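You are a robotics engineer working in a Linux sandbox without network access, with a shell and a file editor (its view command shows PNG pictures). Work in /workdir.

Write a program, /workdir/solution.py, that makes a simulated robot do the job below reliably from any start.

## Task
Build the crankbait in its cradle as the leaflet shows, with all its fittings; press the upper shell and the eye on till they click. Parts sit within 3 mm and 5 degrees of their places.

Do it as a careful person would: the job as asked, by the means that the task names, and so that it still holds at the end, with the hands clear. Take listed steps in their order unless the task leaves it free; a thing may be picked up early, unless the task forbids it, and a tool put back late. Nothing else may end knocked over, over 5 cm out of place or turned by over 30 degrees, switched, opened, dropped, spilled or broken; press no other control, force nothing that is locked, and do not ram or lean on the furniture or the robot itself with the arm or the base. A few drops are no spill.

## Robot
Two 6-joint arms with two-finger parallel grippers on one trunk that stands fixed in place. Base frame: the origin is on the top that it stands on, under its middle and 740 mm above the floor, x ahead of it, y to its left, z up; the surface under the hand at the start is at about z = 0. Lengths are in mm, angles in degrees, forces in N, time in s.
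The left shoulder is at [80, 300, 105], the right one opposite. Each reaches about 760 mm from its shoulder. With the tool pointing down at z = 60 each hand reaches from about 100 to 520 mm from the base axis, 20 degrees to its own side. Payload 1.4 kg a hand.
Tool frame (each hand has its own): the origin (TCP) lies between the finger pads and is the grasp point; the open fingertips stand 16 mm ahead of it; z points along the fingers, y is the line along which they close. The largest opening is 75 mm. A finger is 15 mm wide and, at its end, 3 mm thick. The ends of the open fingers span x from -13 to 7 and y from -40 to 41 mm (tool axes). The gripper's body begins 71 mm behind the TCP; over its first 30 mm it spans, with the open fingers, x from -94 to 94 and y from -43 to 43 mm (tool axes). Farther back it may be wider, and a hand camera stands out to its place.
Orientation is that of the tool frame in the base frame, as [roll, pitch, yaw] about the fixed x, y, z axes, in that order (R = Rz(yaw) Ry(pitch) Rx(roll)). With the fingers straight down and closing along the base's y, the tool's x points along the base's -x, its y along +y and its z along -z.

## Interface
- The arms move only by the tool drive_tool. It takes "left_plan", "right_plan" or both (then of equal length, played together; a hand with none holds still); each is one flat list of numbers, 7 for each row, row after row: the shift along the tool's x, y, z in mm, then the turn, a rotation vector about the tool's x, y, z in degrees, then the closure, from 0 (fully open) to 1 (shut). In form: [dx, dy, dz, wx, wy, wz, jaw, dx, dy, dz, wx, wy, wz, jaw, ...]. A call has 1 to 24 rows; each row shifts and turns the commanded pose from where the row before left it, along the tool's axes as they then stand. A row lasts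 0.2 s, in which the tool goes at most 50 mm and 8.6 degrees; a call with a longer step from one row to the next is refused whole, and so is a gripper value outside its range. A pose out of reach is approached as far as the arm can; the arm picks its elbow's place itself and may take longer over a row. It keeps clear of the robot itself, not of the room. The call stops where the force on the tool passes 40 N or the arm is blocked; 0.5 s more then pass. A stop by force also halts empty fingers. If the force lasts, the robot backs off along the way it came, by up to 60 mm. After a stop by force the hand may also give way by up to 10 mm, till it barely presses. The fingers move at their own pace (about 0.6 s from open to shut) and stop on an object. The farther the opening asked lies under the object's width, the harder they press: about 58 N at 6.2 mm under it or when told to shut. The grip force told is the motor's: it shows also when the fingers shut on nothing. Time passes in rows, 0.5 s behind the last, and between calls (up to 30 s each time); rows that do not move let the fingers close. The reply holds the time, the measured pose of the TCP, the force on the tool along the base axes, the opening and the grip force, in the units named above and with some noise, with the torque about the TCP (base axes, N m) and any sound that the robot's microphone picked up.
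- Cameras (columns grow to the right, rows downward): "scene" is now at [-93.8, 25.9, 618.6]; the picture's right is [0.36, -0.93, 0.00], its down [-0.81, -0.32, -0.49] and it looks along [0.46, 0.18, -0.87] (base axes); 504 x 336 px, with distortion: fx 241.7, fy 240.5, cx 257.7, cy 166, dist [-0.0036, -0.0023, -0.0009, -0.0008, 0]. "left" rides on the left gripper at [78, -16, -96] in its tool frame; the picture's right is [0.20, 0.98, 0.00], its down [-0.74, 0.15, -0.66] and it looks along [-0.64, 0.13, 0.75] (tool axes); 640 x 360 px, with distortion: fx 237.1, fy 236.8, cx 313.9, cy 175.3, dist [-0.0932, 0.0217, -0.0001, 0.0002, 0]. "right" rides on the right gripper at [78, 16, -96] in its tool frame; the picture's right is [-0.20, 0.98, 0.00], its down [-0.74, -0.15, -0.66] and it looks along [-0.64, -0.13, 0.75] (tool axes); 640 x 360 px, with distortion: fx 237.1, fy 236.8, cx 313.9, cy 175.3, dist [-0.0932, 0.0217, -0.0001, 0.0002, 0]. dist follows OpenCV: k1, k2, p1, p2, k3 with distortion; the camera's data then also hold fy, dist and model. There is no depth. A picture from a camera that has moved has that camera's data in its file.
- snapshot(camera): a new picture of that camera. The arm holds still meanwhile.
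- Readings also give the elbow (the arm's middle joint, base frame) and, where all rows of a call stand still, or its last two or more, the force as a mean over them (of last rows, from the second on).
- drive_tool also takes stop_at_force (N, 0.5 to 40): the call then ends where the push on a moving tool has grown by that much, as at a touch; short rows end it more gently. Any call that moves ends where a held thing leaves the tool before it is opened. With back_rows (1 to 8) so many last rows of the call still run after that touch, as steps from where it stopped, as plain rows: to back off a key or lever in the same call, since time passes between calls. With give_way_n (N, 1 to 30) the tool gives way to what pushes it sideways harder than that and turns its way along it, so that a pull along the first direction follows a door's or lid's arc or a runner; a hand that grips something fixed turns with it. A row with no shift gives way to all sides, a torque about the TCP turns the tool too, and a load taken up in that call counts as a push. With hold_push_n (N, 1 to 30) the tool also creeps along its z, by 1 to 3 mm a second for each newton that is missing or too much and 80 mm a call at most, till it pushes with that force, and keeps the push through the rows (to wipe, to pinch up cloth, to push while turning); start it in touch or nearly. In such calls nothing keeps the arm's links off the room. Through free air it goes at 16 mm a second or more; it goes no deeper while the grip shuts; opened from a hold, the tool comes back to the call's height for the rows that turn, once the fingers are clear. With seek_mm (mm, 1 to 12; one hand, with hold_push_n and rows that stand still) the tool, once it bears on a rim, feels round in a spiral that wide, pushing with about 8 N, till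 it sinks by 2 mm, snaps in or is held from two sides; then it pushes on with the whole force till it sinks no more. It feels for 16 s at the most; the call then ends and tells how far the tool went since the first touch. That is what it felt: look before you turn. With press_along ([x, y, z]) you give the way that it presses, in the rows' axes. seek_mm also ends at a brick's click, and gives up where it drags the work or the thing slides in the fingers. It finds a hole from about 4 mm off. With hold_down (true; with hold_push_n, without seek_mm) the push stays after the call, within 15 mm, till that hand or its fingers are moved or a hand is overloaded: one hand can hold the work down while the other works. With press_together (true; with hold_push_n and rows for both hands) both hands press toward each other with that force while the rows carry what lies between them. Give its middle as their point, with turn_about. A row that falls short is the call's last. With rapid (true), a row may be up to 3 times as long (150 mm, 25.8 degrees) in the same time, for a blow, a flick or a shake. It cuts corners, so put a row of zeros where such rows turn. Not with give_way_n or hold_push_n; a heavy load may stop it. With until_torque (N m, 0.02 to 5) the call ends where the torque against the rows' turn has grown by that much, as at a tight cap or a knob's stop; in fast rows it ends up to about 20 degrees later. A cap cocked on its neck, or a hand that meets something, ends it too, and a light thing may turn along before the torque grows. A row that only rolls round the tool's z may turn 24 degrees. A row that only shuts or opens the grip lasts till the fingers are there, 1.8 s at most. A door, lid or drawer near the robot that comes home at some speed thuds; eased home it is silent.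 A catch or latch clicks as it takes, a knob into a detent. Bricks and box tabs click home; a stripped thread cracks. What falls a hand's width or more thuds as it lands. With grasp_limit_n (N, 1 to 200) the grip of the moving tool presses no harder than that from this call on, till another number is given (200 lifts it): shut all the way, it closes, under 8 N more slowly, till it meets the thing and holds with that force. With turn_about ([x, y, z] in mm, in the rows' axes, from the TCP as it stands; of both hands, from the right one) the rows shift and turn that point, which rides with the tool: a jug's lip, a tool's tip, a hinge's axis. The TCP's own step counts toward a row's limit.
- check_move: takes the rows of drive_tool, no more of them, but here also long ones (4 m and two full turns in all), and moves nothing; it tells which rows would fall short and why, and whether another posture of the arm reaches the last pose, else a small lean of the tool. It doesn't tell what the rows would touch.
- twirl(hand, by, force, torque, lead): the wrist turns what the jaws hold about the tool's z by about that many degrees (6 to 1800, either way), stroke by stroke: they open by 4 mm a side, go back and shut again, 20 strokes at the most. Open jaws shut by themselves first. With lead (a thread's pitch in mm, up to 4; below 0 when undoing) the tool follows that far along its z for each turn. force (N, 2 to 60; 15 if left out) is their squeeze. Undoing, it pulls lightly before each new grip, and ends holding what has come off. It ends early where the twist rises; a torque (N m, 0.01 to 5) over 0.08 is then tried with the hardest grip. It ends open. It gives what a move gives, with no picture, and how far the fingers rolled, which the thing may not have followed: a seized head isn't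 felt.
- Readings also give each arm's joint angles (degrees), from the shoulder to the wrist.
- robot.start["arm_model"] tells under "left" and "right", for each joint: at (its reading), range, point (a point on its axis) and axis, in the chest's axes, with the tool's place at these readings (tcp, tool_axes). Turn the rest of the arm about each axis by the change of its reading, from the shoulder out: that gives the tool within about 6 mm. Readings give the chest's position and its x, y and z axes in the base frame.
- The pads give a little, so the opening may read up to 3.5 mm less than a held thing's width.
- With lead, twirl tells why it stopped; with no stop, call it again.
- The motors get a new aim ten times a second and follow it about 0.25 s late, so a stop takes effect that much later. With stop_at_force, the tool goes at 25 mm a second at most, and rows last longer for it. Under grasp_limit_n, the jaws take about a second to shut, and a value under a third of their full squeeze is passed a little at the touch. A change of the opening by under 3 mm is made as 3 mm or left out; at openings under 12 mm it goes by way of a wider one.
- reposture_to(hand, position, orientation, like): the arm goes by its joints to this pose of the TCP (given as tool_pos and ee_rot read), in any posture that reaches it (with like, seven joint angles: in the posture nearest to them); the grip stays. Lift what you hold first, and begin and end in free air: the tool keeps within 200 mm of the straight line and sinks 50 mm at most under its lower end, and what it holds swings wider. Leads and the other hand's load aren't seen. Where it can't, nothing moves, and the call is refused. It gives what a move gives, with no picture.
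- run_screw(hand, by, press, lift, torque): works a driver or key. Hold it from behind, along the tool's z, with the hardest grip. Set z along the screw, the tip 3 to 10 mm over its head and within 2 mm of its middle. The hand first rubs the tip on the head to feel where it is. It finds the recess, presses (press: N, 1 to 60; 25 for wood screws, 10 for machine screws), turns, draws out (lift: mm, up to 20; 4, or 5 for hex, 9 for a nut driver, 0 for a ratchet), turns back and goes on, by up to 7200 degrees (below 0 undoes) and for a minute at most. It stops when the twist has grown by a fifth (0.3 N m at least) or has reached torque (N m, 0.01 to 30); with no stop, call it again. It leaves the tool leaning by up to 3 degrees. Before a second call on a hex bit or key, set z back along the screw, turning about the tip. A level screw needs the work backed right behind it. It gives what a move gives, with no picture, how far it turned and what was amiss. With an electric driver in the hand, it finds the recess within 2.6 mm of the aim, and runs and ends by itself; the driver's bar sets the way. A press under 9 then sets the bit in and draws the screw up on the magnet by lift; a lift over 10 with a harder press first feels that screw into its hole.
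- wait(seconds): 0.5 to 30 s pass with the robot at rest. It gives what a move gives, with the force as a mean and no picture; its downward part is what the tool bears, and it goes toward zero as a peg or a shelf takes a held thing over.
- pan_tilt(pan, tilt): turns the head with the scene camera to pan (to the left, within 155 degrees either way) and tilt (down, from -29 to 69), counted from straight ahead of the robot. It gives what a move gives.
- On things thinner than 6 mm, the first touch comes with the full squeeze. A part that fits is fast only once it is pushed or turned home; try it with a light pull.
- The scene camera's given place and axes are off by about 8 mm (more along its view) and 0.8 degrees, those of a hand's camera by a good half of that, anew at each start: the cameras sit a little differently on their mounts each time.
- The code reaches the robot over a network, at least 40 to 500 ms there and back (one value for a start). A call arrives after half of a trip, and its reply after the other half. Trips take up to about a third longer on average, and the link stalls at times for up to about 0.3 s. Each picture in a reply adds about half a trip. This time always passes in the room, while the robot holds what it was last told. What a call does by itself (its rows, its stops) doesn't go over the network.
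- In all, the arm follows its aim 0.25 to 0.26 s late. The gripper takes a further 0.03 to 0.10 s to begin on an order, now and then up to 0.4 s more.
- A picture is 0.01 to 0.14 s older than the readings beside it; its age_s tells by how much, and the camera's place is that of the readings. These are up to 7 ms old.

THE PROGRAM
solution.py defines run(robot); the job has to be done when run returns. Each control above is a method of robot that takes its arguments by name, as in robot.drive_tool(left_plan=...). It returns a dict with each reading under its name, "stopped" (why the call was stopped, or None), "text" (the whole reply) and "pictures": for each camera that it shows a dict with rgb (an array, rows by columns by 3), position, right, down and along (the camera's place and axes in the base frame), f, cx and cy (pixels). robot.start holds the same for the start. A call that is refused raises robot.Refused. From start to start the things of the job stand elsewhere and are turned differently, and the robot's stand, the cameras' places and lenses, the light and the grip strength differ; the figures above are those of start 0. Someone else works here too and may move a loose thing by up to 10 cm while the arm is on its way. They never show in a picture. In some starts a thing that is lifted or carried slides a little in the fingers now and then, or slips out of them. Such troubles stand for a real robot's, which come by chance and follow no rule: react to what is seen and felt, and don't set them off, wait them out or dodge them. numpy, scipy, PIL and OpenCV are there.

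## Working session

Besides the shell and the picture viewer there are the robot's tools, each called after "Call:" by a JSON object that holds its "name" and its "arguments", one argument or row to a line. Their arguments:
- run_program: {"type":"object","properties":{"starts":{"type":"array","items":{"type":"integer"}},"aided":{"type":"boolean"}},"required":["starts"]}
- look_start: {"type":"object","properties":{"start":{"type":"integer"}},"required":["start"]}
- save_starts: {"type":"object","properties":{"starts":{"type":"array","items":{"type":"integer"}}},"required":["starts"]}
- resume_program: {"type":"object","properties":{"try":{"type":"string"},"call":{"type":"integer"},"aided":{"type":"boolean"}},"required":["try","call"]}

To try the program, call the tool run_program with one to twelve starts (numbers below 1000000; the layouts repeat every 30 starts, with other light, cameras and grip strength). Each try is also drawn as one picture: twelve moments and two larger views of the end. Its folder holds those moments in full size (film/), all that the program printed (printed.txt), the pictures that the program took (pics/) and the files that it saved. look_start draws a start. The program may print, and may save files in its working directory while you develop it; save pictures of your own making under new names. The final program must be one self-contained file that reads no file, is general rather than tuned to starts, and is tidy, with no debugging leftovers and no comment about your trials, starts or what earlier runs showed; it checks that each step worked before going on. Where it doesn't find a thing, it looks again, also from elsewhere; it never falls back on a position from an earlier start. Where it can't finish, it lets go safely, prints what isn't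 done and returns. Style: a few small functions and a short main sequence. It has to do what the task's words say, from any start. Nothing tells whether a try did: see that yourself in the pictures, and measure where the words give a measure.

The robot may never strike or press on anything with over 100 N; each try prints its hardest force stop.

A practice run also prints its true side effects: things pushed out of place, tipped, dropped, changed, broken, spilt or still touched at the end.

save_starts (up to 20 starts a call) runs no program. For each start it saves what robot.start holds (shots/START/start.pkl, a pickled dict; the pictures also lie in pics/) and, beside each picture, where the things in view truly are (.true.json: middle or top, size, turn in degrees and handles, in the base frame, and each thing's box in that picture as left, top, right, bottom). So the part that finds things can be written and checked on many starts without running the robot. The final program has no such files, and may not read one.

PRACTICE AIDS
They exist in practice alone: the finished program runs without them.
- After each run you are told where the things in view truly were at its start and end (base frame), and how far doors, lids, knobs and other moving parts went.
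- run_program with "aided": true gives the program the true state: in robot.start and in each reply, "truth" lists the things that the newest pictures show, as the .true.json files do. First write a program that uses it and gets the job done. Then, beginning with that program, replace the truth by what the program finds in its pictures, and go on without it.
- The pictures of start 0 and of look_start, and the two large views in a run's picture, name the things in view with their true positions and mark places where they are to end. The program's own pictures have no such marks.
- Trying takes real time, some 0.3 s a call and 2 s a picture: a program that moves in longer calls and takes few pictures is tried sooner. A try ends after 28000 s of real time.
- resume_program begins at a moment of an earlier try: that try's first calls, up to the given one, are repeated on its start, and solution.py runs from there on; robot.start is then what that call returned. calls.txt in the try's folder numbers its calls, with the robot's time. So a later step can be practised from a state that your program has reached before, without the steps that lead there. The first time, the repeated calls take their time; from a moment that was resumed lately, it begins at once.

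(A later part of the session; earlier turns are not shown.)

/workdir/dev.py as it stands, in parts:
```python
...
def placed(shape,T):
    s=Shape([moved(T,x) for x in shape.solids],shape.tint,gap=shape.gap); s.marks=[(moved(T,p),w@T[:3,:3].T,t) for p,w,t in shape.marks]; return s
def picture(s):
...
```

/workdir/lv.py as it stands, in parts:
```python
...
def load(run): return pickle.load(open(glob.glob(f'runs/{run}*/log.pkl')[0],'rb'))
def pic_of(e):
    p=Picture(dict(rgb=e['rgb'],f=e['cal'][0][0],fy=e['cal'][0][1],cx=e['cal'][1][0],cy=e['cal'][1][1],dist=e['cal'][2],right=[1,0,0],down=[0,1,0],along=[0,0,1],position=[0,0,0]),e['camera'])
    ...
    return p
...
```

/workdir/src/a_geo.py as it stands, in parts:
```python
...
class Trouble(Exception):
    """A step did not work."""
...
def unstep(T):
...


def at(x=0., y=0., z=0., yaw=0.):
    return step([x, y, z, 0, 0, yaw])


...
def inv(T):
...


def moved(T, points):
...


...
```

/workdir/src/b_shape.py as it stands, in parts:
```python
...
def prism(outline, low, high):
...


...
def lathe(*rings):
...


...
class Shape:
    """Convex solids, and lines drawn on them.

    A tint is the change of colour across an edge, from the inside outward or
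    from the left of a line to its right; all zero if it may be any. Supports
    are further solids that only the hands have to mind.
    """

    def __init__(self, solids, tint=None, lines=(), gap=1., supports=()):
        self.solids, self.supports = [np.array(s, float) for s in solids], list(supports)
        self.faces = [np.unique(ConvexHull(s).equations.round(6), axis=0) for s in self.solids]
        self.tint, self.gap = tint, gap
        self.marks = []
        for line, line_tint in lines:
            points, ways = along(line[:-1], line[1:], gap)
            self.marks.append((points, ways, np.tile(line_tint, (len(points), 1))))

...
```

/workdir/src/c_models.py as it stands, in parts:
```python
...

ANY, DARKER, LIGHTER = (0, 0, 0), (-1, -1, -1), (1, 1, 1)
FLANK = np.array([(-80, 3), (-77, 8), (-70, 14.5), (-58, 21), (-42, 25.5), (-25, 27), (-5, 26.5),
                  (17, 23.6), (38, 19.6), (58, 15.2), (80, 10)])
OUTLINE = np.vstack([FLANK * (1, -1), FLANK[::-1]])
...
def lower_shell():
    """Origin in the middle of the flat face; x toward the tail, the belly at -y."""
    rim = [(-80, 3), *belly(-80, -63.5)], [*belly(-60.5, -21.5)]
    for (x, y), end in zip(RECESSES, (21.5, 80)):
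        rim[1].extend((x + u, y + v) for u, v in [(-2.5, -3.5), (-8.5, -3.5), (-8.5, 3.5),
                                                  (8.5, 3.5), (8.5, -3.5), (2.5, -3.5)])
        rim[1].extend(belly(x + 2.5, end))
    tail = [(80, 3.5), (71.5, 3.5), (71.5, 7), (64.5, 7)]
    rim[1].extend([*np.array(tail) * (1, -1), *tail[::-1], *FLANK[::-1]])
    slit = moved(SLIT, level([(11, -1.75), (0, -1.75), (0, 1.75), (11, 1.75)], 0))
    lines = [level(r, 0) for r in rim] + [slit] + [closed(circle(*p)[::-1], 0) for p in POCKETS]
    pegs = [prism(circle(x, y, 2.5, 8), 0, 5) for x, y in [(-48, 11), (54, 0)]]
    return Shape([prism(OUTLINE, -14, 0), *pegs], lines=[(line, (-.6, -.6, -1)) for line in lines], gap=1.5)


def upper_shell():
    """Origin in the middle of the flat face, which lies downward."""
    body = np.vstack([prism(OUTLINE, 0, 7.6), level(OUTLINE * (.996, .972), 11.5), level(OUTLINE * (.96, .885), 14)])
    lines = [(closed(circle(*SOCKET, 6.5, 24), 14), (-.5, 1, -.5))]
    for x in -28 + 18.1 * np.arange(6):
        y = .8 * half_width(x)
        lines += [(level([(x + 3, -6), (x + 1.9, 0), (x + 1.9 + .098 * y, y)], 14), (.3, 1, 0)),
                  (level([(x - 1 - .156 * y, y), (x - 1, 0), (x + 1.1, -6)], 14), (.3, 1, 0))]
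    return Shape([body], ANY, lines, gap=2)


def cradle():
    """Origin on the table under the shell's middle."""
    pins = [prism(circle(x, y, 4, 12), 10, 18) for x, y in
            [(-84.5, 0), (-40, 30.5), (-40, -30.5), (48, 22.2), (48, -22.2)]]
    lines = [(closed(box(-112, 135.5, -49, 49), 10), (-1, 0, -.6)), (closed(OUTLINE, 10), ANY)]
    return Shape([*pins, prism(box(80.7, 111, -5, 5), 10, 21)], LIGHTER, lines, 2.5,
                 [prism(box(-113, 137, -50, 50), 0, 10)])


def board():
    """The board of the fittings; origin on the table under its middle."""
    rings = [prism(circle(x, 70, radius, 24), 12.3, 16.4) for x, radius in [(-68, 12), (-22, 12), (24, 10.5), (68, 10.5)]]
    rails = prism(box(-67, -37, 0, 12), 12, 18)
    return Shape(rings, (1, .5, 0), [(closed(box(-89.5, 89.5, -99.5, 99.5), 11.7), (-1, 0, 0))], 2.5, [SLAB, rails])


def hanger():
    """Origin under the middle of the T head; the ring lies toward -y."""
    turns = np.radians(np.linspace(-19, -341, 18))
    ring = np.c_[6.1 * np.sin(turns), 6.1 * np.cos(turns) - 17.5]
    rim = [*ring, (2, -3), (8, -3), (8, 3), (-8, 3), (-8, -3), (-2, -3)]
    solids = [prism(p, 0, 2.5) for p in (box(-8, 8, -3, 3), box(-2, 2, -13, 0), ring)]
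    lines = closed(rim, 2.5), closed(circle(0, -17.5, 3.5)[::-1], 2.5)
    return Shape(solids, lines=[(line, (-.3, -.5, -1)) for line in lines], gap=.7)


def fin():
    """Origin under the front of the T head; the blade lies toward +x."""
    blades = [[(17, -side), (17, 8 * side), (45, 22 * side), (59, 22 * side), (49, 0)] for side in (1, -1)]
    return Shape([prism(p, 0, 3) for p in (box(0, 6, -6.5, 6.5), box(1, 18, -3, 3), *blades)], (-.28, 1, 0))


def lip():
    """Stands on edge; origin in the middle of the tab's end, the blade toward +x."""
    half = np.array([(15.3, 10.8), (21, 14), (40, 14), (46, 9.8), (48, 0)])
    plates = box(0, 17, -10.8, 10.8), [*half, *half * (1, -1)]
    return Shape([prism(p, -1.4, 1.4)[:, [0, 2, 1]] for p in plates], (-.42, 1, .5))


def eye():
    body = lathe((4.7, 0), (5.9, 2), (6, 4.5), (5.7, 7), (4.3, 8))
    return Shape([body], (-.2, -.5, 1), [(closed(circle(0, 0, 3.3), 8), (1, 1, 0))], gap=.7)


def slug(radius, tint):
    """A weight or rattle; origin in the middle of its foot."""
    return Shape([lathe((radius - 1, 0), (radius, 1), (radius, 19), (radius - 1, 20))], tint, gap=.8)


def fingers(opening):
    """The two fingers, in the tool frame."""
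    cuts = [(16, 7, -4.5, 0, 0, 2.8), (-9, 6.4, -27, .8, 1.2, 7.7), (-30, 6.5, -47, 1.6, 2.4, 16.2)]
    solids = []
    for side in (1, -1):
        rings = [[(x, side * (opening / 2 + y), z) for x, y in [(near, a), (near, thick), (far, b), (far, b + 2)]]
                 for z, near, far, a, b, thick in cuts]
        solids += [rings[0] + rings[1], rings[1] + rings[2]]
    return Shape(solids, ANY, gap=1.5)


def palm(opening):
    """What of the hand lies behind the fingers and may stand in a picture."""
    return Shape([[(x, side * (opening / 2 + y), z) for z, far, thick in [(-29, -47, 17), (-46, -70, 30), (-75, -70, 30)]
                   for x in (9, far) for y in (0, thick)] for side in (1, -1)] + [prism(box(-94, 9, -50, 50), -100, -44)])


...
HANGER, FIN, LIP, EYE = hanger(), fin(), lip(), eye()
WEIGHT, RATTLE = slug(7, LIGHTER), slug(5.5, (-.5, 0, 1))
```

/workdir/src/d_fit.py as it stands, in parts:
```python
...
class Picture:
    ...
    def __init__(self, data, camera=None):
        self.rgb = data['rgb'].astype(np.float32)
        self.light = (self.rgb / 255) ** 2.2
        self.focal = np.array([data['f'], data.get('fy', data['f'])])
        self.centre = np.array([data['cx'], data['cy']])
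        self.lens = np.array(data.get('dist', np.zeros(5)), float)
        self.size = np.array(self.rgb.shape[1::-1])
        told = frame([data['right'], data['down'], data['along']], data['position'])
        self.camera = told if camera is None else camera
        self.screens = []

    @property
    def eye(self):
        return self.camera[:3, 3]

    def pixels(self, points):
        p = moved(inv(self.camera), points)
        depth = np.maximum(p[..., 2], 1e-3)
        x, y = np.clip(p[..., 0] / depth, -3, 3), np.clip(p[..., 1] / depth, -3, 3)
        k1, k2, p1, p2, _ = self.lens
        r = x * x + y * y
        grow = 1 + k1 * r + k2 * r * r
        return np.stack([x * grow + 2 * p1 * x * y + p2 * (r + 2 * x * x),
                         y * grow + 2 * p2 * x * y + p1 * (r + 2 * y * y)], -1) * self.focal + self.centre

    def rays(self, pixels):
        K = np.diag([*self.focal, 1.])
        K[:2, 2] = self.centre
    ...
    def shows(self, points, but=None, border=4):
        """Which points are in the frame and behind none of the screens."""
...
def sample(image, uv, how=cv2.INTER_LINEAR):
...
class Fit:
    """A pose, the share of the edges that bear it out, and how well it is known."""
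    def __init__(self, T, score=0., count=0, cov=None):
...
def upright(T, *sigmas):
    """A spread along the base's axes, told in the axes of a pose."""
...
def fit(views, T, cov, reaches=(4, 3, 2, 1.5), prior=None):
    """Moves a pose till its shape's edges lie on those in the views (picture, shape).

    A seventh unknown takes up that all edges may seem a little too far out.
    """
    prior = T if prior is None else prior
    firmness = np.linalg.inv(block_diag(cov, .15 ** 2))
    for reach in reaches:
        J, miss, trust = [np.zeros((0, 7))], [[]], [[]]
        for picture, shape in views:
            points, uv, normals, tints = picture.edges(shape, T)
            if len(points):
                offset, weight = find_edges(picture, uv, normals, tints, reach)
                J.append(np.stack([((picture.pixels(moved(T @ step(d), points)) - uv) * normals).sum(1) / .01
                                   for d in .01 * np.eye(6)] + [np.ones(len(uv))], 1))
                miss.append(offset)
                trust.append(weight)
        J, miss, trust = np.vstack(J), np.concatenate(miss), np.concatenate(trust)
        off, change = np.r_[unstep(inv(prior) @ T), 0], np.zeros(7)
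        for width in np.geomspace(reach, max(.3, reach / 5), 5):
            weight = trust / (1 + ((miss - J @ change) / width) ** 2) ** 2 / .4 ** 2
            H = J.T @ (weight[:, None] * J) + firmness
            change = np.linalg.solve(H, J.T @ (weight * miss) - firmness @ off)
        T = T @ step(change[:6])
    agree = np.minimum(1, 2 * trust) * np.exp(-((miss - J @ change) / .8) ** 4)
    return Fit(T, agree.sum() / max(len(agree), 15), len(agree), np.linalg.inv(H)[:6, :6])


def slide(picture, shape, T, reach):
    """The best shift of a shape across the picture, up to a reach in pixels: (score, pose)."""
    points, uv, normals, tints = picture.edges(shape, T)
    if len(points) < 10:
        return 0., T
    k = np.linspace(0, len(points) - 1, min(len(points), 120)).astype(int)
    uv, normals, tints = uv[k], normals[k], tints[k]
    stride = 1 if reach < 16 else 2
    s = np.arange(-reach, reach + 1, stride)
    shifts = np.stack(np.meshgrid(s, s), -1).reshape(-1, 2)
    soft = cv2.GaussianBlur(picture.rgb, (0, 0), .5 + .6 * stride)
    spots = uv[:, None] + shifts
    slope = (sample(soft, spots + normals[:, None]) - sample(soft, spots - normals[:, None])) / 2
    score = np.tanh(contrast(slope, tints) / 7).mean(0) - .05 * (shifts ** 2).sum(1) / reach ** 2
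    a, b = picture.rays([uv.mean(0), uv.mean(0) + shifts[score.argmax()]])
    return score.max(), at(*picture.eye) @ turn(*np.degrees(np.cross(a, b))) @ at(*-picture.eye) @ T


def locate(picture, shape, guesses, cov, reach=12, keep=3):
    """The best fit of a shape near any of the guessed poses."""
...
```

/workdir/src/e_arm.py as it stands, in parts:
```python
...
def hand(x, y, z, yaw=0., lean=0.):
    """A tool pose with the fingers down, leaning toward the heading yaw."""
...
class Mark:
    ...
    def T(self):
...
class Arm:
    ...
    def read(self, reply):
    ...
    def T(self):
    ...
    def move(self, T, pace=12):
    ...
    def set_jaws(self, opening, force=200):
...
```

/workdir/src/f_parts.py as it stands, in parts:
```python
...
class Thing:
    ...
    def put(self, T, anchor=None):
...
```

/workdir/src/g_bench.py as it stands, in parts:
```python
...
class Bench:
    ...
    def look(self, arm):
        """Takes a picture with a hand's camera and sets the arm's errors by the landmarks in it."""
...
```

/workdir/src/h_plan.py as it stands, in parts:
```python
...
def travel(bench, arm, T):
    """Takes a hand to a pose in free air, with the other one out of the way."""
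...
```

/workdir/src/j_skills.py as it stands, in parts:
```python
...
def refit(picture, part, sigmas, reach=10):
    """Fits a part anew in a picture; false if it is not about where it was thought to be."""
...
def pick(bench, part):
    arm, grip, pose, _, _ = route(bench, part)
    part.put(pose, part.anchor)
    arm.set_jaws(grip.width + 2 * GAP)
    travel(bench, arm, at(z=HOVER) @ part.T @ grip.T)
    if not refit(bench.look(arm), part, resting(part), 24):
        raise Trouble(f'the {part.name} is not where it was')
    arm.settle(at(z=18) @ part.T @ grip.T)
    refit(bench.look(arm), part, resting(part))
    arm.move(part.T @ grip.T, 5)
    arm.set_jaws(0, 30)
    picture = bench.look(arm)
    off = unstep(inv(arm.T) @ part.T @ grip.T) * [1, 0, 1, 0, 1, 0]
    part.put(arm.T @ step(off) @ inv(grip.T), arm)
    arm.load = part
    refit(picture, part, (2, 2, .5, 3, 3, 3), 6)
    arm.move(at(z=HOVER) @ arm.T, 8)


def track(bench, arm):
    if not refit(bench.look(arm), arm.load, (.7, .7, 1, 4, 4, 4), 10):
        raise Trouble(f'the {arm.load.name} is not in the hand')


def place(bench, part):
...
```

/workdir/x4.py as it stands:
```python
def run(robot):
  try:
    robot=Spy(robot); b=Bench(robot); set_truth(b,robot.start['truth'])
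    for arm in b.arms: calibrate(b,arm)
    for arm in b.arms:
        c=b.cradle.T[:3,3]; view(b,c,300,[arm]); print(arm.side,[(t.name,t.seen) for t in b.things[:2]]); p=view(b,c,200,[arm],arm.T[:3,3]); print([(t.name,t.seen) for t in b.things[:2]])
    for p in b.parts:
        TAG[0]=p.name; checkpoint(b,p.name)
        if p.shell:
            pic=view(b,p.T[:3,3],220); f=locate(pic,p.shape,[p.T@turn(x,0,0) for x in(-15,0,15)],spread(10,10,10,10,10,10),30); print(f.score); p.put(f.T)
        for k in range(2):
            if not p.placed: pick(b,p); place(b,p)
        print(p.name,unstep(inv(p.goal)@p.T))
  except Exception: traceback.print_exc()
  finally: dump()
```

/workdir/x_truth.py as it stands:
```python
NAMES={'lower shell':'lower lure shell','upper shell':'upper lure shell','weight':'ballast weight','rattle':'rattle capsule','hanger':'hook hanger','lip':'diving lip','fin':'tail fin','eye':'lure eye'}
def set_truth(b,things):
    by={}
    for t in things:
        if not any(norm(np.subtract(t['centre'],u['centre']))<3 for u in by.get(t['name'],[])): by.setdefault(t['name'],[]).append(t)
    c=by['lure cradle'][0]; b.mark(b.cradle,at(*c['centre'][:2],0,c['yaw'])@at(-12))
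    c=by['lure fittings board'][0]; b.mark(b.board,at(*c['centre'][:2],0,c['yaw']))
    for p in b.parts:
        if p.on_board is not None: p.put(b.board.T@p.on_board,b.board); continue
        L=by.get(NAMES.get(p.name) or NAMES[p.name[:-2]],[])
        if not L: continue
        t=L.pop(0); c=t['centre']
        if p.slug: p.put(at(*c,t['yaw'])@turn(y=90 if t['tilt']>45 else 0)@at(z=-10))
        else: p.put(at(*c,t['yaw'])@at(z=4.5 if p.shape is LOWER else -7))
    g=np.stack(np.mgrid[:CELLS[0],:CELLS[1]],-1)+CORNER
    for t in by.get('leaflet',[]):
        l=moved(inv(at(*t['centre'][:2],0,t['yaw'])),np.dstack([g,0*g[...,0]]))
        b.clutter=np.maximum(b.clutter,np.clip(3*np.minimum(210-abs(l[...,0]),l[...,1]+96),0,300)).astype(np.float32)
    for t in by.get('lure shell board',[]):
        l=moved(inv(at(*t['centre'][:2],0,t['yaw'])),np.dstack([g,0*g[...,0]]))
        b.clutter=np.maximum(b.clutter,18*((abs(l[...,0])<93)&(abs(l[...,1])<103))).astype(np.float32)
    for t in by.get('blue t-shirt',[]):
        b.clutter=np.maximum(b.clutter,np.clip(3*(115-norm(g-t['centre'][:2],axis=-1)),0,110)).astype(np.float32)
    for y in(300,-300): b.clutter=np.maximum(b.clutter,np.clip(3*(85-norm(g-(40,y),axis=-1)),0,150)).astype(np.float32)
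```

View /workdir/v/a.png

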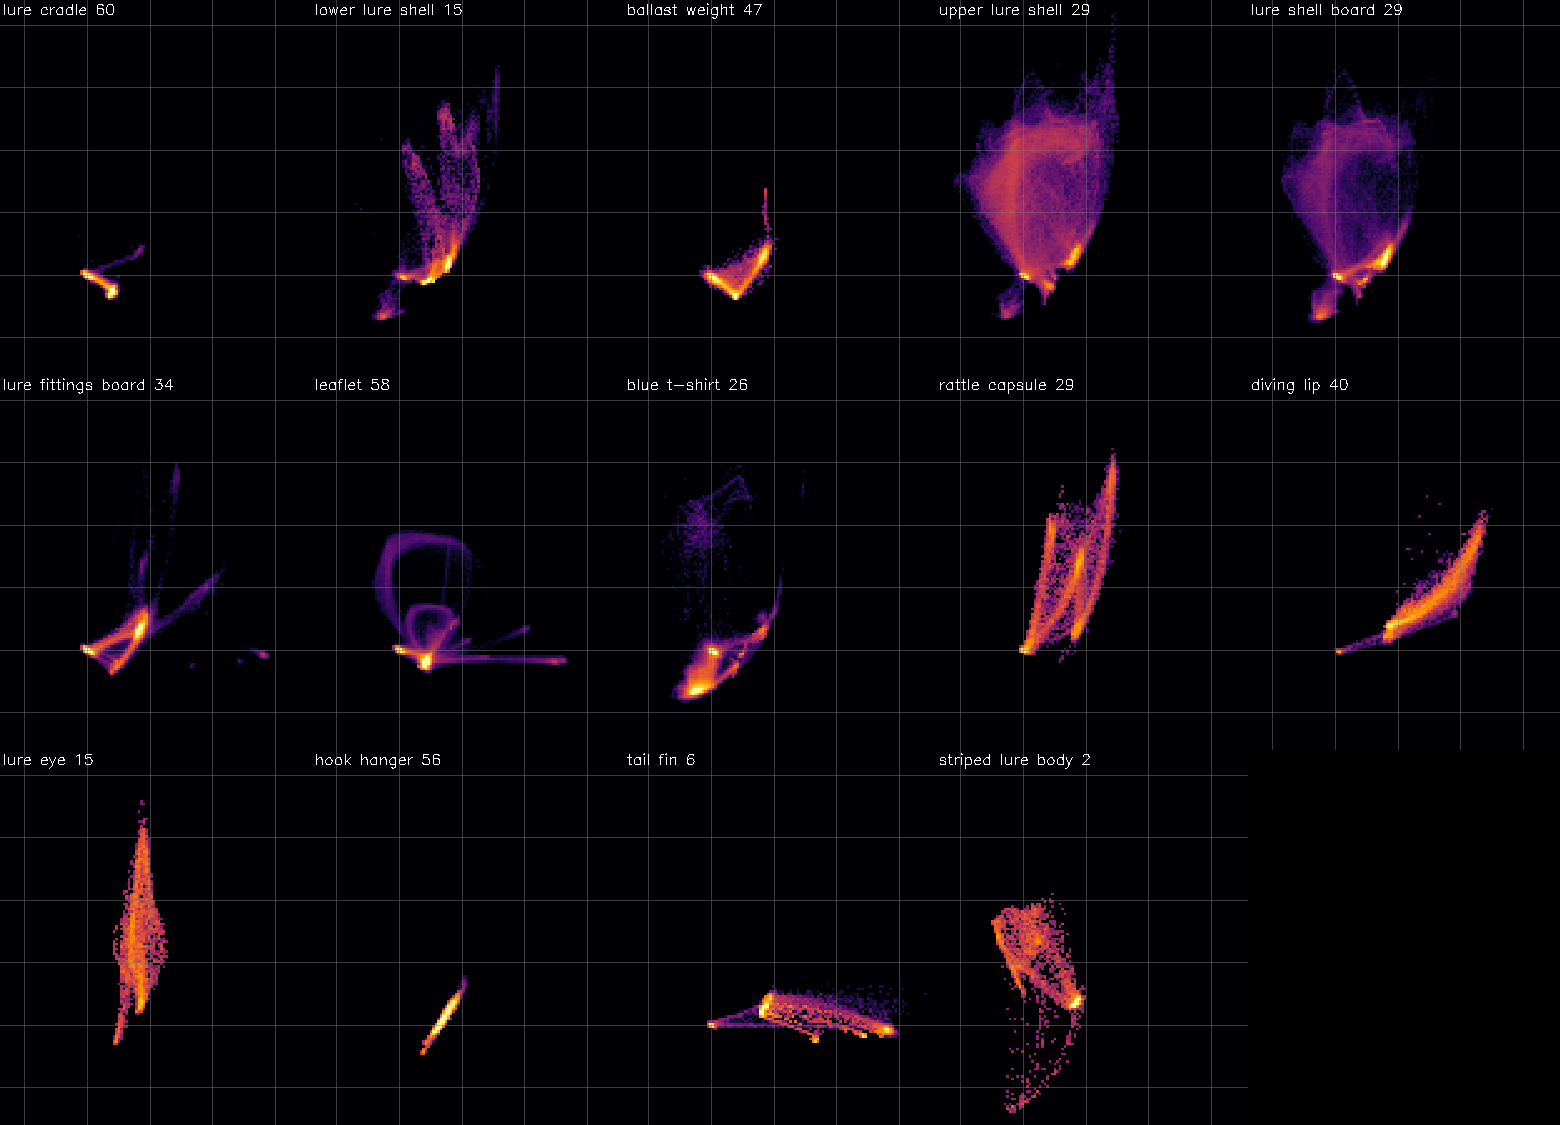

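```bash
cd /workdir && grep -l "striped lure body" shots/*/pics/*.true.json | head -3; python3 - <<'E'
import json,glob
for f in glob.glob('/workdir/shots/*/pics/*.true.json'):
    for t in json.load(open(f))['things']:
        if t['name'] not in('lure cradle','lower lure shell','ballast weight','upper lure shell','lure shell board','lure fittings board','leaflet','blue t-shirt','rattle capsule','diving lip','lure eye','hook hanger','tail fin'): print(f[15:],t['name'],t['centre'],t.get('size'))
s=open('src/b_shape.py').read()
s=s.replace('''    from the left of a line to its right; all zero if it may be any. Supports
    are further solids that only the hands have to mind.
''','''    from the left of a line to its right; all zero if it may be any. Supports
    are further solids whose own edges are not looked for.
''').replace("def __init__(self, solids, tint=None,","def __init__(self, colour, solids, tint=None,").replace('''        self.tint, self.gap = tint, gap
''','''        self.colour, self.tint, self.gap = colour, tint, gap
        inner = np.vstack([s.mean(0) + k * (s - s.mean(0)) for s in self.supports[:1] or self.solids for k in (.75, .45)])
        self.inner = inner[::len(inner) // 50 + 1]
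''')
open('src/b_shape.py','w').write(s)
s=open('src/c_models.py').read()
s=s.replace('''FLANK = np''','''# A colour is a range of log(red / green) and of log(blue / green), both counted from the mat's.
MAT, WOOD = [(-.08, .075), (-.09, .06)], [(.3, .56), (-.36, -.02)]
GREY, CREAM, GREEN = [(.13, .28), (.1, .25)], [(.15, .3), (-.05, .09)], [(-.6, .5), (-1.6, -.38)]
BRASS, YELLOW = [(.1, .8), (-2, -.45)], [(.2, .65), (-2.5, -.5)]
ORANGE, RED = [(.72, 1.4), (-1.4, -.28)], [(.75, 2), (-.22, .3)]
FLANK = np''',1)
for a,b in [("Shape([prism(OUTLINE, -14, 0), *pegs], lines=[(line, (-.6, -.6, -1)) for line in lines], gap=1.5)","Shape(CREAM, [prism(OUTLINE, -14, 0), *pegs], lines=[(line, (-.6, -.6, -1)) for line in lines], gap=1.5)"),
 ("Shape([body], ANY","Shape(GREEN, [body], ANY"),("Shape([*pins","Shape(GREY, [*pins"),("Shape(rings","Shape(WOOD, rings"),("Shape(solids, lines","Shape(GREY, solids, lines"),
 ("Shape([prism(p, 0, 3)","Shape(RED, [prism(p, 0, 3)"),("Shape([prism(p, -1.4","Shape(ORANGE, [prism(p, -1.4"),("Shape([body], (-.2","Shape(YELLOW, [body], (-.2"),
 ("Shape([lathe((radius","Shape(colour, [lathe((radius"),("def slug(radius, tint)","def slug(radius, colour, tint)"),("Shape(solids, ANY","Shape(None, solids, ANY"),("Shape([[(x, side","Shape(None, [[(x, side"),
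 ("slug(7, LIGHTER), slug(5.5, (-.5, 0, 1))","slug(7, GREY, (-.3, 1, -.6)), slug(5.5, BRASS, (-.25, 0, 1))"),("ANY, DARKER, LIGHTER = (0, 0, 0), (-1, -1, -1), (1, 1, 1)","ANY, LIGHTER = (0, 0, 0), (1, 1, 1)")]:
    assert a in s,a; s=s.replace(a,b)
open('src/c_models.py','w').write(s)
s=open('src/d_fit.py').read()
s=s.replace('''        self.screens = []

''','''        self.screens = []
        logs = np.log(cv2.GaussianBlur(self.rgb, (0, 0), .7) + 8)
        self.hue = logs[..., ::2] - logs[..., 1:2]
        self.hue -= np.median(self.hue[self.coloured([(-.5, -.1), (-.4, .1)]) & (self.rgb[..., 1] > 40)], axis=0)

    def coloured(self, colour, uv=None):
        hue = self.hue if uv is None else sample(self.hue, uv)
        return ((hue > np.array(colour)[:, 0]) & (hue < np.array(colour)[:, 1])).all(-1)

    def likeness(self, shape, T, shifts=np.zeros((1, 2))):
        """The share of a shape that has its colour, at each shift."""
        points = moved(T, shape.inner)
        uv = self.pixels(points[self.shows(points, but=shape)])
        if shape.colour is None or len(uv) < 5:
            return np.ones(len(shifts))
        return self.coloured(shape.colour, uv[:, None] + shifts).mean(0)

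''',1)
s=s.replace("    return Fit(T, agree.sum() / max(len(agree), 15), len(agree)","    colour = min(1, 6 * views[0][0].likeness(views[0][1], T)[0])\n    return Fit(T, colour * agree.sum() / max(len(agree), 15), len(agree)")
s=s.replace('''.mean(0) - .05 * (shifts ** 2).sum(1) / reach ** 2
''','''.mean(0) - .05 * (shifts ** 2).sum(1) / reach ** 2
    score += .4 * np.minimum(picture.likeness(shape, T, shifts), .5)
''')
open('src/d_fit.py','w').write(s)
s=open('src/j_skills.py').read()
s=s.replace('''    picture = bench.look(arm)
    off =''','''    if abs(arm.opening - grip.width + 1) > 4 or arm.opening < .5:
        raise Trouble(f'the fingers missed the {part.name}')
    picture = bench.look(arm)
    off =''')
s=s.replace('''    if not refit(bench.look(arm), arm.load, (.7, .7, 1, 4, 4, 4), 10):
        raise Trouble(f'the {arm.load.name} is not in the hand')''','''    refit(bench.look(arm), arm.load, (.7, .7, 1, 4, 4, 4), 5)''')
open('src/j_skills.py','w').write(s)
s=open('x4.py').read()
s=s.replace('''            if not p.placed: pick(b,p); place(b,p)
''','''            try:
                if not p.placed: pick(b,p); place(b,p)
            except Trouble as e:
                print(e); arm=[a for a in b.arms if not a.parked][0]; arm.set_jaws(arm.opening+12); arm.load=None; p.put(p.T); arm.move(at(z=20)@arm.T)
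''').replace("        print(p.name,unstep(inv(p.goal)@p.T))","""        print(p.name,unstep(inv(p.goal)@p.T))
        if p.name in('upper shell','eye'):
            arm=[a for a in b.arms if not a.parked][0]; arm.set_jaws(0,30)
            for x in((0,-45,50) if p.shell else (0,)):
                P=moved(p.T,[x,0,14 if p.shell else 8]); R=hand(0,0,0,np.degrees(np.arctan2(*(P-arm.links.points[0])[1::-1])),0); T=at(*P)@R@at(-1.25,0,-16)
                travel(b,arm,at(z=25)@T); b.look(arm); arm.move(at(z=3)@T)
                for f in (10,20,28):
                    r=robot.drive_tool(**{arm.side+'_plan':[0,0,0,0,0,0,1]*8},hold_push_n=f); arm.read(r); print(x,f,(arm.T[:3,3]-T[:3,3]),arm.push,r['text'][-200:] if x==0 else '')
                    if 'click' in r['text']: break
                arm.aim=arm.q; arm.move(at(z=25)@T); print('after',(arm.T[:3,3]-T[:3,3]))
                if 'click' in r['text']: break""")
open('x4.py','w').write(s)
E
sed -i 's/Shape(\[moved(T,x) for x in shape.solids\]/Shape(shape.colour,[moved(T,x) for x in shape.solids]/' dev.py
cat > c3.py <<'E'
from lv import *
for e in load('012'):
    if e['kind']=='look' and e['n'] in(49,51,54,61,68,71):
        p=pic_of(e); p.screens=p.screens[:2]; T=e['T'][e['tag']]; f=locate(p,WEIGHT,[T],upright(T,6,6,.5,.7,.7,8),24); print(e['n'],f.T[:3,3],f.score,f.count,p.likeness(WEIGHT,f.T))
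E
python3 c3.py; ./mk.sh x_truth.py x4.py
```

```text
shots/17/pics/000_left.true.json
shots/17/pics/000_right.true.json
shots/17/pics/000_scene.true.json
17/pics/000_scene.true.json striped lure body [443.0, 640.0, 36.0] [26.0, 26.0, 48.0]
17/pics/000_right.true.json striped lure body [443.0, 640.0, 36.0] [26.0, 26.0, 48.0]
17/pics/000_left.true.json striped lure body [443.0, 640.0, 36.0] [26.0, 26.0, 48.0]
6/pics/000_scene.true.json striped lure body [443.0, 640.0, 36.0] [26.0, 26.0, 48.0]
6/pics/000_right.true.json striped lure body [443.0, 640.0, 36.0] [26.0, 26.0, 48.0]
6/pics/000_left.true.json striped lure body [443.0, 640.0, 36.0] [26.0, 26.0, 48.0]
49 [ 481.09 -209.78    0.01] 0.20584558478042705 88 [0.94]
51 [ 480.43 -210.74    0.03] 0.15204384235312945 92 [0.92]
54 [ 485.66 -208.37    0.03] 0.16500175669068337 92 [0.92]
61 [274.18 102.35  25.89] 0.0 87 [0.]
68 [274.06 101.7   14.11] 0.0 85 [0.]
71 [ 475.1  -272.82    0.  ] 0.1829723788596084 92 [0.92]
```

Call:
{"name": "run_program", "arguments": {
  "starts": [9],
  "aided": true
}}

```text
start 9: the program ran to its end; ended at 415 s after 204 calls; force stops 0; side effects: none; picture: runs/013_start9/film.png
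truly, at the start (base frame, mm): lure cradle middle [290.0, 66.0, 11.0], turned -57.0 degrees; lower lure shell middle [236.0, 297.0, 10.0], turned 113.0 degrees; ballast weight middle [475.0, -212.0, 10.0], turned -122.0 degrees; rattle capsule middle [398.0, -287.0, 10.0], turned 119.0 degrees; hook hanger middle [228.0, -161.0, 23.0], turned -73.0 degrees; ballast weight middle [470.0, -274.0, 10.0], turned -154.0 degrees; rattle capsule middle [336.0, -194.0, 22.0], turned 28.0 degrees; hook hanger middle [243.0, -208.0, 23.0], turned -73.0 degrees; diving lip middle [298.0, -155.0, 26.0], turned -73.0 degrees; tail fin middle [264.0, -272.0, 23.0], turned -73.0 degrees; upper lure shell middle [427.0, 348.0, 25.0], turned -88.0 degrees; lure eye middle [330.0, -246.0, 22.0], turned -73.0 degrees; lure shell board middle [377.0, 345.0, 9.0], turned -87.0 degrees; lure fittings board middle [307.0, -206.0, 11.0], turned -73.0 degrees; blue t-shirt middle [354.0, 587.0, 30.0], its own corners (two of the hem, then the upper outer ends) [[388.0, 700.0, 3.0], [296.0, 592.0, 2.0], [311.0, 578.0, 14.0], [429.0, 626.0, 1.0]], the middle of its top edge [325.0, 524.0, 5.0], 19% lying open; leaflet middle [606.0, 44.0, 133.0], turned -90.0 degrees
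truly, at the end (base frame, mm): lure cradle middle [290.0, 66.0, 11.0], turned -57.0 degrees; lower lure shell middle [285.0, 76.0, 20.0], turned -58.0 degrees; ballast weight middle [522.0, -272.0, 10.0], turned -122.0 degrees; rattle capsule middle [296.0, 65.0, 23.0], turned 142.0 degrees; hook hanger middle [252.0, 77.0, 22.0], turned -57.0 degrees; ballast weight middle [470.0, -274.0, 10.0], turned -154.0 degrees; hook hanger middle [278.0, 44.0, 22.0], turned -58.0 degrees; diving lip middle [247.0, 118.0, 38.0], turned 168.0 degrees; tail fin middle [335.0, -4.0, 22.0], turned -58.0 degrees; upper lure shell middle [427.0, 348.0, 25.0], turned -88.0 degrees; lure eye middle [329.0, -246.0, 22.0], turned -73.0 degrees; lure fittings board middle [306.0, -206.0, 11.0], turned -73.0 degrees; lure shell board middle [377.0, 345.0, 9.0], turned -87.0 degrees; blue t-shirt middle [354.0, 587.0, 30.0], its own corners (two of the hem, then the upper outer ends) [[388.0, 700.0, 3.0], [296.0, 592.0, 2.0], [311.0, 578.0, 14.0], [429.0, 626.0, 1.0]], the middle of its top edge [325.0, 524.0, 5.0], 19% lying open
fingers left 0.62 [-5.33  3.97  6.63  0.14  0.41  0.17]
fingers right 0.69 [ 1.71 -0.42  6.16  0.28  0.13  0.2 ]
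left [('cradle', np.True_), ('board', False)]
[('cradle', np.True_), ('board', False)]
right [('cradle', np.True_), ('board', False)]
[('cradle', np.True_), ('board', np.True_)]
checkpoint 22 lower shell t=32
0.9946857986608246
lower shell [-0.45 -0.73  0.    0.    0.   -0.23]
checkpoint 45 weight 1 t=81
the weight 1 is not where it was
the weight 1 is not where it was
weight 1 [373.01  -2.4  -14.     0.     0.   -34.68]
checkpoint 56 weight 2 t=101
the weight 2 is not where it was
the weight 2 is not where it was
weight 2 [399.5  -40.08 -14.     0.     0.   -51.68]
checkpoint 66 rattle 1 t=114
rattle 1 [-0.45 -0.03  0.43 -0.73  0.75  0.27]
checkpoint 88 rattle 2 t=155
rattle 2 [-0.76  0.26  0.31  0.18  0.16 -0.4 ]
checkpoint 110 hanger 1 t=201
hanger 1 [ 0.84  0.03 -0.58 -2.74 -0.35 -1.5 ]
checkpoint 132 hanger 2 t=244
hanger 2 [-0.68 -0.02 -0.66 -2.15  0.26  0.69]
checkpoint 155 lip t=291
lip [ 0.  0.  0.  0.  0. -0.]
checkpoint 179 fin t=348
fin [ 0.2  -0.25  0.01  0.68  2.14 -0.11]
checkpoint 203 upper shell t=408
Traceback (most recent call last):
  File "solution.py", line 1172, in run
    pic=view(b,p.T[:3,3],220); f=locate(pic,p.shape,[p.T@turn(x,0,0) for x in(-15,0,15)],spread(10,10,10,10,10,10),30); print(f.score); p.put(f.T)
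  File "solution.py", line 1002, in view
    travel(bench, arm, T)
    ~~~~~~^^^^^^^^^^^^^^^
  File "solution.py", line 982, in travel
    park(bench, bench.arms[arm is bench.arms[0]])
    ~~~~^^^^^^^^^^^^^^^^^^^^^^^^^^^^^^^^^^^^^^^^^
  File "solution.py", line 976, in park
    swing(bench, arm, PARKED)
    ~~~~~^^^^^^^^^^^^^^^^^^^^
  File "solution.py", line 971, in swing
    raise Trouble(f'the {arm.side} arm was stopped on its way')
<run_path>.Trouble: the right arm was stopped on its way
```

```bash
cd /workdir && python3 lv.py 013 46 204 | cut -c1-190; python3 lv.py 013 67 154 vq; cp v/a.png v/b.png; python3 lv.py 013 156 204 vq; python3 - <<'E'
from lv import *
L=load('013'); print(L[-1]['r']['text'][:900])
E
```

```text
#49 weight 1 pick1026<run r tip [ 466.5 -212.7   53.4] o25.0 F0.3 b fit [ 475. -212.    0.] y-92.0 t0.0 s0.00 n87 true [470, -274, 10] y-154 t0
#54 weight 1 pick1026<run r tip [ 475.1 -212.5   56.7] o25.9 F1.4 b fit [ 475. -212.    0.] y-92.0 t0.0 s0.00 n92 true [470, -274, 10] y-154 t0
#59 weight 2 pick1026<run r tip [ 466.2 -271.5   42.8] o25.9 F-0.4 b fit [ 474.9 -273.2    0. ] y-109.2 t0.2 s0.19 n83 true [470, -274, 10] y-154 t0
#64 weight 2 pick1026<run r tip [ 468.6 -271.9   49.4] o25.9 F0.8 b fit [ 474.8 -273.3    0. ] y-108.8 t0.1 s0.15 n88 true [470, -274, 10] y-154 t0
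#69 rattle 1 pick1026<run r tip [ 403.1 -283.8   47. ] o23.0 F0.2 b fit [ 402.7 -286.3    0.1] y-73.1 t0.1 s0.91 n92 true [398, -287, 10] y119 t0
#71 rattle 1 pick1029<run r tip [ 400.5 -285.3   27.9] o23.0 F-0.2 b fit [ 403.  -285.9    0.2] y-74.8 t0.3 s0.90 n92 true [398, -287, 10] y119 t0
#74 rattle 1 pick1034<run r tip [ 400.  -284.1   11.1] o9.6 F-0.3 b fit [ 401.3 -286.3    0.2] y-74.6 t3.3 s0.91 n27 true [396, -288, 10] y119 t1
#77 rattle 1 track1043<place r tip [300.2  68.5  65. ] o9.6 F0.1 cl fit [301.5  66.   54.2] y-57.2 t1.9 s0.94 n26 true [296, 67, 65] y136 t3
#79 rattle 1 track1043<place r tip [298.2  68.2  37.2] o9.6 F0.4 cl fit [299.3  67.   25.6] y-58.0 t5.2 s0.98 n27 true [294, 66, 37] y135 t1
#81 rattle 1 track1043<place r tip [298.4  68.6  40.4] o9.6 F-0.1 cl fit [299.3  67.6  27.7] y-58.2 t4.3 s0.81 n32 true [294, 67, 40] y136 t7
#83 rattle 1 track1043<place r tip [300.4  68.1  37.4] o9.6 F-0.2 cl fit [299.5  66.7  25.1] y-57.2 t2.2 s0.87 n28 true [296, 66, 37] y137 t7
#85 rattle 1 track1043<place r tip [300.   67.5  26.8] o9.6 F-0.3 cl fit [300.2  65.7  15.2] y-57.8 t6.9 s0.67 n10 true [296, 65, 27] y136 t7
#88 rattle 1 place1070<run r tip [298.4  67.1  61.4] o21.8 F-0.7 cl fit [301.2  65.7  14.4] y-57.4 t1.0 s0.85 n45 true [296, 65, 23] y142 t0
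#91 rattle 2 pick1026<run r tip [ 333.9 -187.    66. ] o21.8 F1.1 b fit [ 341.8 -193.1   12.2] y74.0 t0.5 s0.99 n92 true [336, -194, 22] y28 t0
#93 rattle 2 pick1029<run r tip [ 341.7 -193.3   41.5] o21.8 F-0.9 b fit [ 341.6 -193.1   12.2] y74.1 t0.6 s0.99 n92 true [336, -194, 22] y28 t0
#96 rattle 2 pick1034<run r tip [ 339.9 -193.9   25.4] o9.6 F0.2 b fit [ 340.1 -192.6   12.2] y74.1 t1.7 s0.69 n30 true [335, -194, 22] y28 t1
#99 rattle 2 track1043<place r tip [310.7  42.2  65.4] o9.6 F-0.9 cl fit [311.8  40.7  52.3] y-57.5 t0.8 s0.99 n31 true [306, 41, 62] y-104 t3
#101 rattle 2 track1043<place r tip [309.9  49.5  40.9] o9.6 F0.0 cl fit [311.2  49.1  27.2] y-57.9 t3.8 s0.84 n37 true [305, 48, 38] y-104 t2
#103 rattle 2 track1043<place r tip [310.4  48.7  39.6] o9.6 F-0.3 l fit [311.8  49.   24.8] y-56.6 t8.6 s0.96 n39 true [306, 47, 37] y-103 t6
#105 rattle 2 track1043<place r tip [311.3  50.5  40. ] o9.6 F0.8 cl fit [311.7  49.2  25. ] y-57.0 t5.2 s0.89 n36 true [307, 49, 37] y-105 t14
#107 rattle 2 track1043<place r tip [310.3  51.1  30.7] o9.6 F0.2 cl fit [311.9  48.7  15.9] y-57.1 t1.4 s0.76 n13 true [305, 49, 28] y-106 t18
#110 rattle 2 place1070<run r tip [314.7  56.2  63.9] o21.8 F-1.2 cl fit [311.4  47.9  14.3] y-58.2 t0.2 s0.88 n52 true [306, 47, 23] y-101 t0
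#113 hanger 1 pick1026<run r tip [ 224.7 -156.7   59.3] o24.6 F0.7 cbl fit [ 245.1 -156.9   22.2] y-73.8 t0.4 s0.95 n166 true [228, -161, 23] y-73 t0
#115 hanger 1 pick1029<run r tip [ 227.2 -161.6   39.6] o24.6 F-1.0 cbl fit [ 245.1 -156.5   22.1] y-73.4 t0.2 s0.95 n166 true [228, -161, 23] y-73 t0
#118 hanger 1 pick1034<run r tip [ 226.  -162.4   19.7] o11.2 F-0.2 cbl fit [ 245.2 -156.3   22.1] y-72.4 t1.5 s0.88 n92 true [229, -161, 23] y-73 t1
#121 hanger 1 track1043<place r tip [249.9  74.2  57.7] o11.2 F-0.8 cbl fit [267.2  84.7  60.7] y-58.4 t1.3 s0.54 n91 true [252, 79, 62] y-58 t2
#123 hanger 1 track1043<place r tip [250.1  73.3  24.7] o11.2 F0.2 cbl fit [267.2  84.   27.4] y-57.8 t1.7 s0.87 n93 true [252, 78, 29] y-58 t0
#125 hanger 1 track1043<place r tip [248.4  72.8  23.4] o11.2 F1.0 cbl fit [265.7  83.5  25.8] y-57.8 t0.8 s0.79 n93 true [250, 77, 27] y-58 t2
#127 hanger 1 track1043<place r tip [249.2  72.3  21.5] o11.2 F0.0 cbl fit [266.4  83.1  23.9] y-57.6 t0.4 s0.78 n92 true [251, 77, 26] y-58 t1
#129 hanger 1 track1043<place r tip [249.6  73.3  18.6] o11.2 F-0.4 cbl fit [266.7  83.8  20.6] y-58.3 t1.7 s0.85 n95 true [251, 78, 23] y-58 t0
#132 hanger 1 place1070<run r tip [250.2  74.5  52.7] o23.0 F-0.7 cbl fit [266.3  83.3  20.4] y-59.3 t2.8 s0.73 n166 true [251, 78, 22] y-58 t0
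#135 hanger 2 pick1026<run r tip [ 238.  -209.4   57.7] o23.0 F0.6 cbl fit [ 259.4 -204.1   22.2] y-73.1 t0.1 s0.97 n166 true [243, -208, 23] y-73 t0
#138 hanger 2 pick1029<run r tip [ 239.7 -210.1   37.9] o23.0 F-0.5 cbl fit [ 259.4 -204.    22.2] y-73.2 t0.4 s0.95 n166 true [243, -208, 23] y-73 t0
#141 hanger 2 pick1034<run r tip [ 238.4 -211.    19.9] o11.2 F0.2 cbl fit [ 260.5 -203.7   22.3] y-71.8 t1.7 s0.90 n72 true [243, -209, 24] y-71 t2
#144 hanger 2 track1043<place r tip [275.5  36.2  58.5] o11.2 F-1.9 cbl fit [295.1  48.7  60.7] y-57.4 t1.4 s0.54 n73 true [279, 42, 62] y-57 t1
#146 hanger 2 track1043<place r tip [274.6  36.8  25.5] o11.2 F-1.1 cbl fit [294.1  49.1  27.1] y-57.8 t1.8 s0.88 n74 true [278, 43, 29] y-57 t3
#148 hanger 2 track1043<place r tip [274.8  37.   25.6] o11.2 F-0.2 cbl fit [294.4  49.1  27.3] y-58.2 t0.9 s0.89 n74 true [279, 43, 29] y-58 t1
#150 hanger 2 track1043<place r tip [274.   37.1  21.1] o11.2 F-0.6 cbl fit [293.5  49.3  23.3] y-57.5 t1.0 s0.93 n74 true [278, 43, 25] y-57 t1
#152 hanger 2 track1043<place r tip [273.9  38.   18.6] o11.2 F-0.5 cbl fit [293.4  50.2  20.3] y-57.6 t0.6 s0.86 n74 true [278, 44, 23] y-58 t1
#155 hanger 2 place1070<run r tip [275.1  39.4  54.1] o23.0 F0.9 cbl fit [292.8  49.9  20.3] y-56.9 t2.2 s0.80 n166 true [278, 44, 22] y-58 t0
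#158 lip pick1026<run r tip [ 301.8 -154.    63.2] o15.4 F1.8 b fit [ 300.7 -150.4   26. ] y-65.5 t0.2 s0.51 n76 true [298, -155, 26] y-73 t0
#160 lip pick1029<run r tip [ 309.3 -172.6   42. ] o15.4 F0.4 b fit [ 303.8 -145.4   25.9] y-73.2 t2.3 s0.30 n188 true [298, -155, 26] y-73 t0
#163 lip pick1034<run r tip [ 310.9 -172.4   23.9] o1.9 F0.4 b fit [ 302.4 -143.5   26. ] y-72.6 t7.4 s0.44 n147 true [297, -156, 26] y-70 t1
#167 lip track1043<place r tip [234.6 123.7  62.9] o1.6 F-0.8 c fit [261.2 117.3  64.8] y166.2 t1.8 s0.00 n82 true [247, 119, 65] y167 t1
#170 lip track1043<place r tip [232.  122.   37.1] o1.6 F-1.1 c fit [258.6 116.1  39.4] y167.1 t0.3 s0.00 n83 true [245, 118, 40] y167 t1
#172 lip track1043<place r tip [232.1 121.7  35.7] o1.6 F0.7 c fit [258.7 115.7  37.8] y166.8 t1.0 s0.00 n83 true [245, 117, 38] y167 t0
#174 lip track1043<place r tip [232.2 121.5  35.5] o1.6 F1.1 c fit [258.8 114.8  36.8] y167.7 t5.6 s0.00 n83 true [245, 117, 38] y167 t1
#176 lip track1043<place r tip [234.5 121.5  35.2] o1.6 F3.9 c fit [259.2 117.6  38.3] y166.4 t13.9 s0.56 n89 true [247, 117, 38] y168 t3
#179 lip place1070<run r tip [232.  120.2  58.8] o13.4 F0.3 c fit [254.2 116.5  24.1] y159.7 t0.8 s0.00 n126 true [247, 118, 38] y168 t0
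#183 fin pick1026<run r tip [ 266.3 -284.9   50.8] o55.4 F0.4 b fit [ 262.1 -242.4   21.9] y-73.4 t0.5 s0.92 n194 true [264, -272, 23] y-73 t0
#187 fin pick1029<run r tip [ 276.5 -289.4   38. ] o55.4 F-0.4 b fit [ 262.2 -242.2   21.9] y-73.2 t0.1 s0.96 n214 true [264, -272, 23] y-73 t0
#190 fin pick1034<run r tip [ 272.4 -288.    19.9] o43.5 F1.3 b fit [ 260.9 -241.9   21.8] y-75.9 t0.1 s0.89 n176 true [261, -272, 23] y-75 t0
#193 fin track1043<place r tip [355.9 -20.1  58.1] o43.5 F-0.8 cb fit [330.   19.7  59.2] y-56.7 t1.9 s0.91 n175 true [340, -5, 61] y-57 t2
#196 fin track1043<place r tip [350.4 -19.1  25.8] o43.5 F-0.7 cb fit [325.2  21.2  27.3] y-57.8 t0.7 s0.76 n175 true [334, -4, 29] y-58 t1
#198 fin track1043<place r tip [350.3 -19.6  22.2] o43.5 F1.0 cb fit [324.9  20.8  23.6] y-57.4 t0.8 s0.76 n175 true [334, -4, 25] y-58 t0
#200 fin track1043<place r tip [351.3 -19.3  18.9] o43.5 F0.3 cbl fit [326.   20.7  21.4] y-57.2 t2.5 s0.89 n138 true [335, -4, 22] y-58 t0
#203 fin place1070<run r tip [353.3 -18.2  52.9] o55.4 F0.8 cb fit [326.   20.7  21. ] y-57.6 t2.2 s0.95 n175 true [335, -4, 22] y-58 t0
clock: 414.4
left_tool_pos: [116.6, 299.0, 221.1]
left_ee_rot: [179.9, 49.2, 179.6]
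left_contact_force: [-0.3, 0.3, -0.5]
left_moment: [0.01, 0.0, -0.02]
left_opening: 65.3
left_grasp_force: 0.1
left_joint angles: [-0.8, -69.9, 0.0, 115.0, 85.7, 89.2, -0.8]
left_elbow: [-167.9, 296.9, 195.9]
right_tool_pos: [149.0, -277.3, 237.8]
right_ee_rot: [169.1, 42.1, 170.8]
right_contact_force: [0.3, -0.2, 0.2]
right_moment: [0.04, -0.06, 0.07]
right_opening: 55.4
right_grasp_force: 0.1
right_joint angles: [26.1, -56.8, 0.0, 110.2, 85.1, 103.1, 26.2]
right_elbow: [-120.0, -388.0, 250.1]
right hand out of reach, approached as far as the arm can: row 12 (row 12: joint 4 at its end (1 is at the shoulder); short by 13.0 mm and 3.0 degrees)
right joints allow a turn about the tool's z of: [0.0, 0.0]
chest position: [0.0, 0.0, 105.0]
chest axes: [[1.0, 0.0, 0.0], [0.0, 1.0, 0.0], [0.0, 0.0, 1.0]]
head p
```

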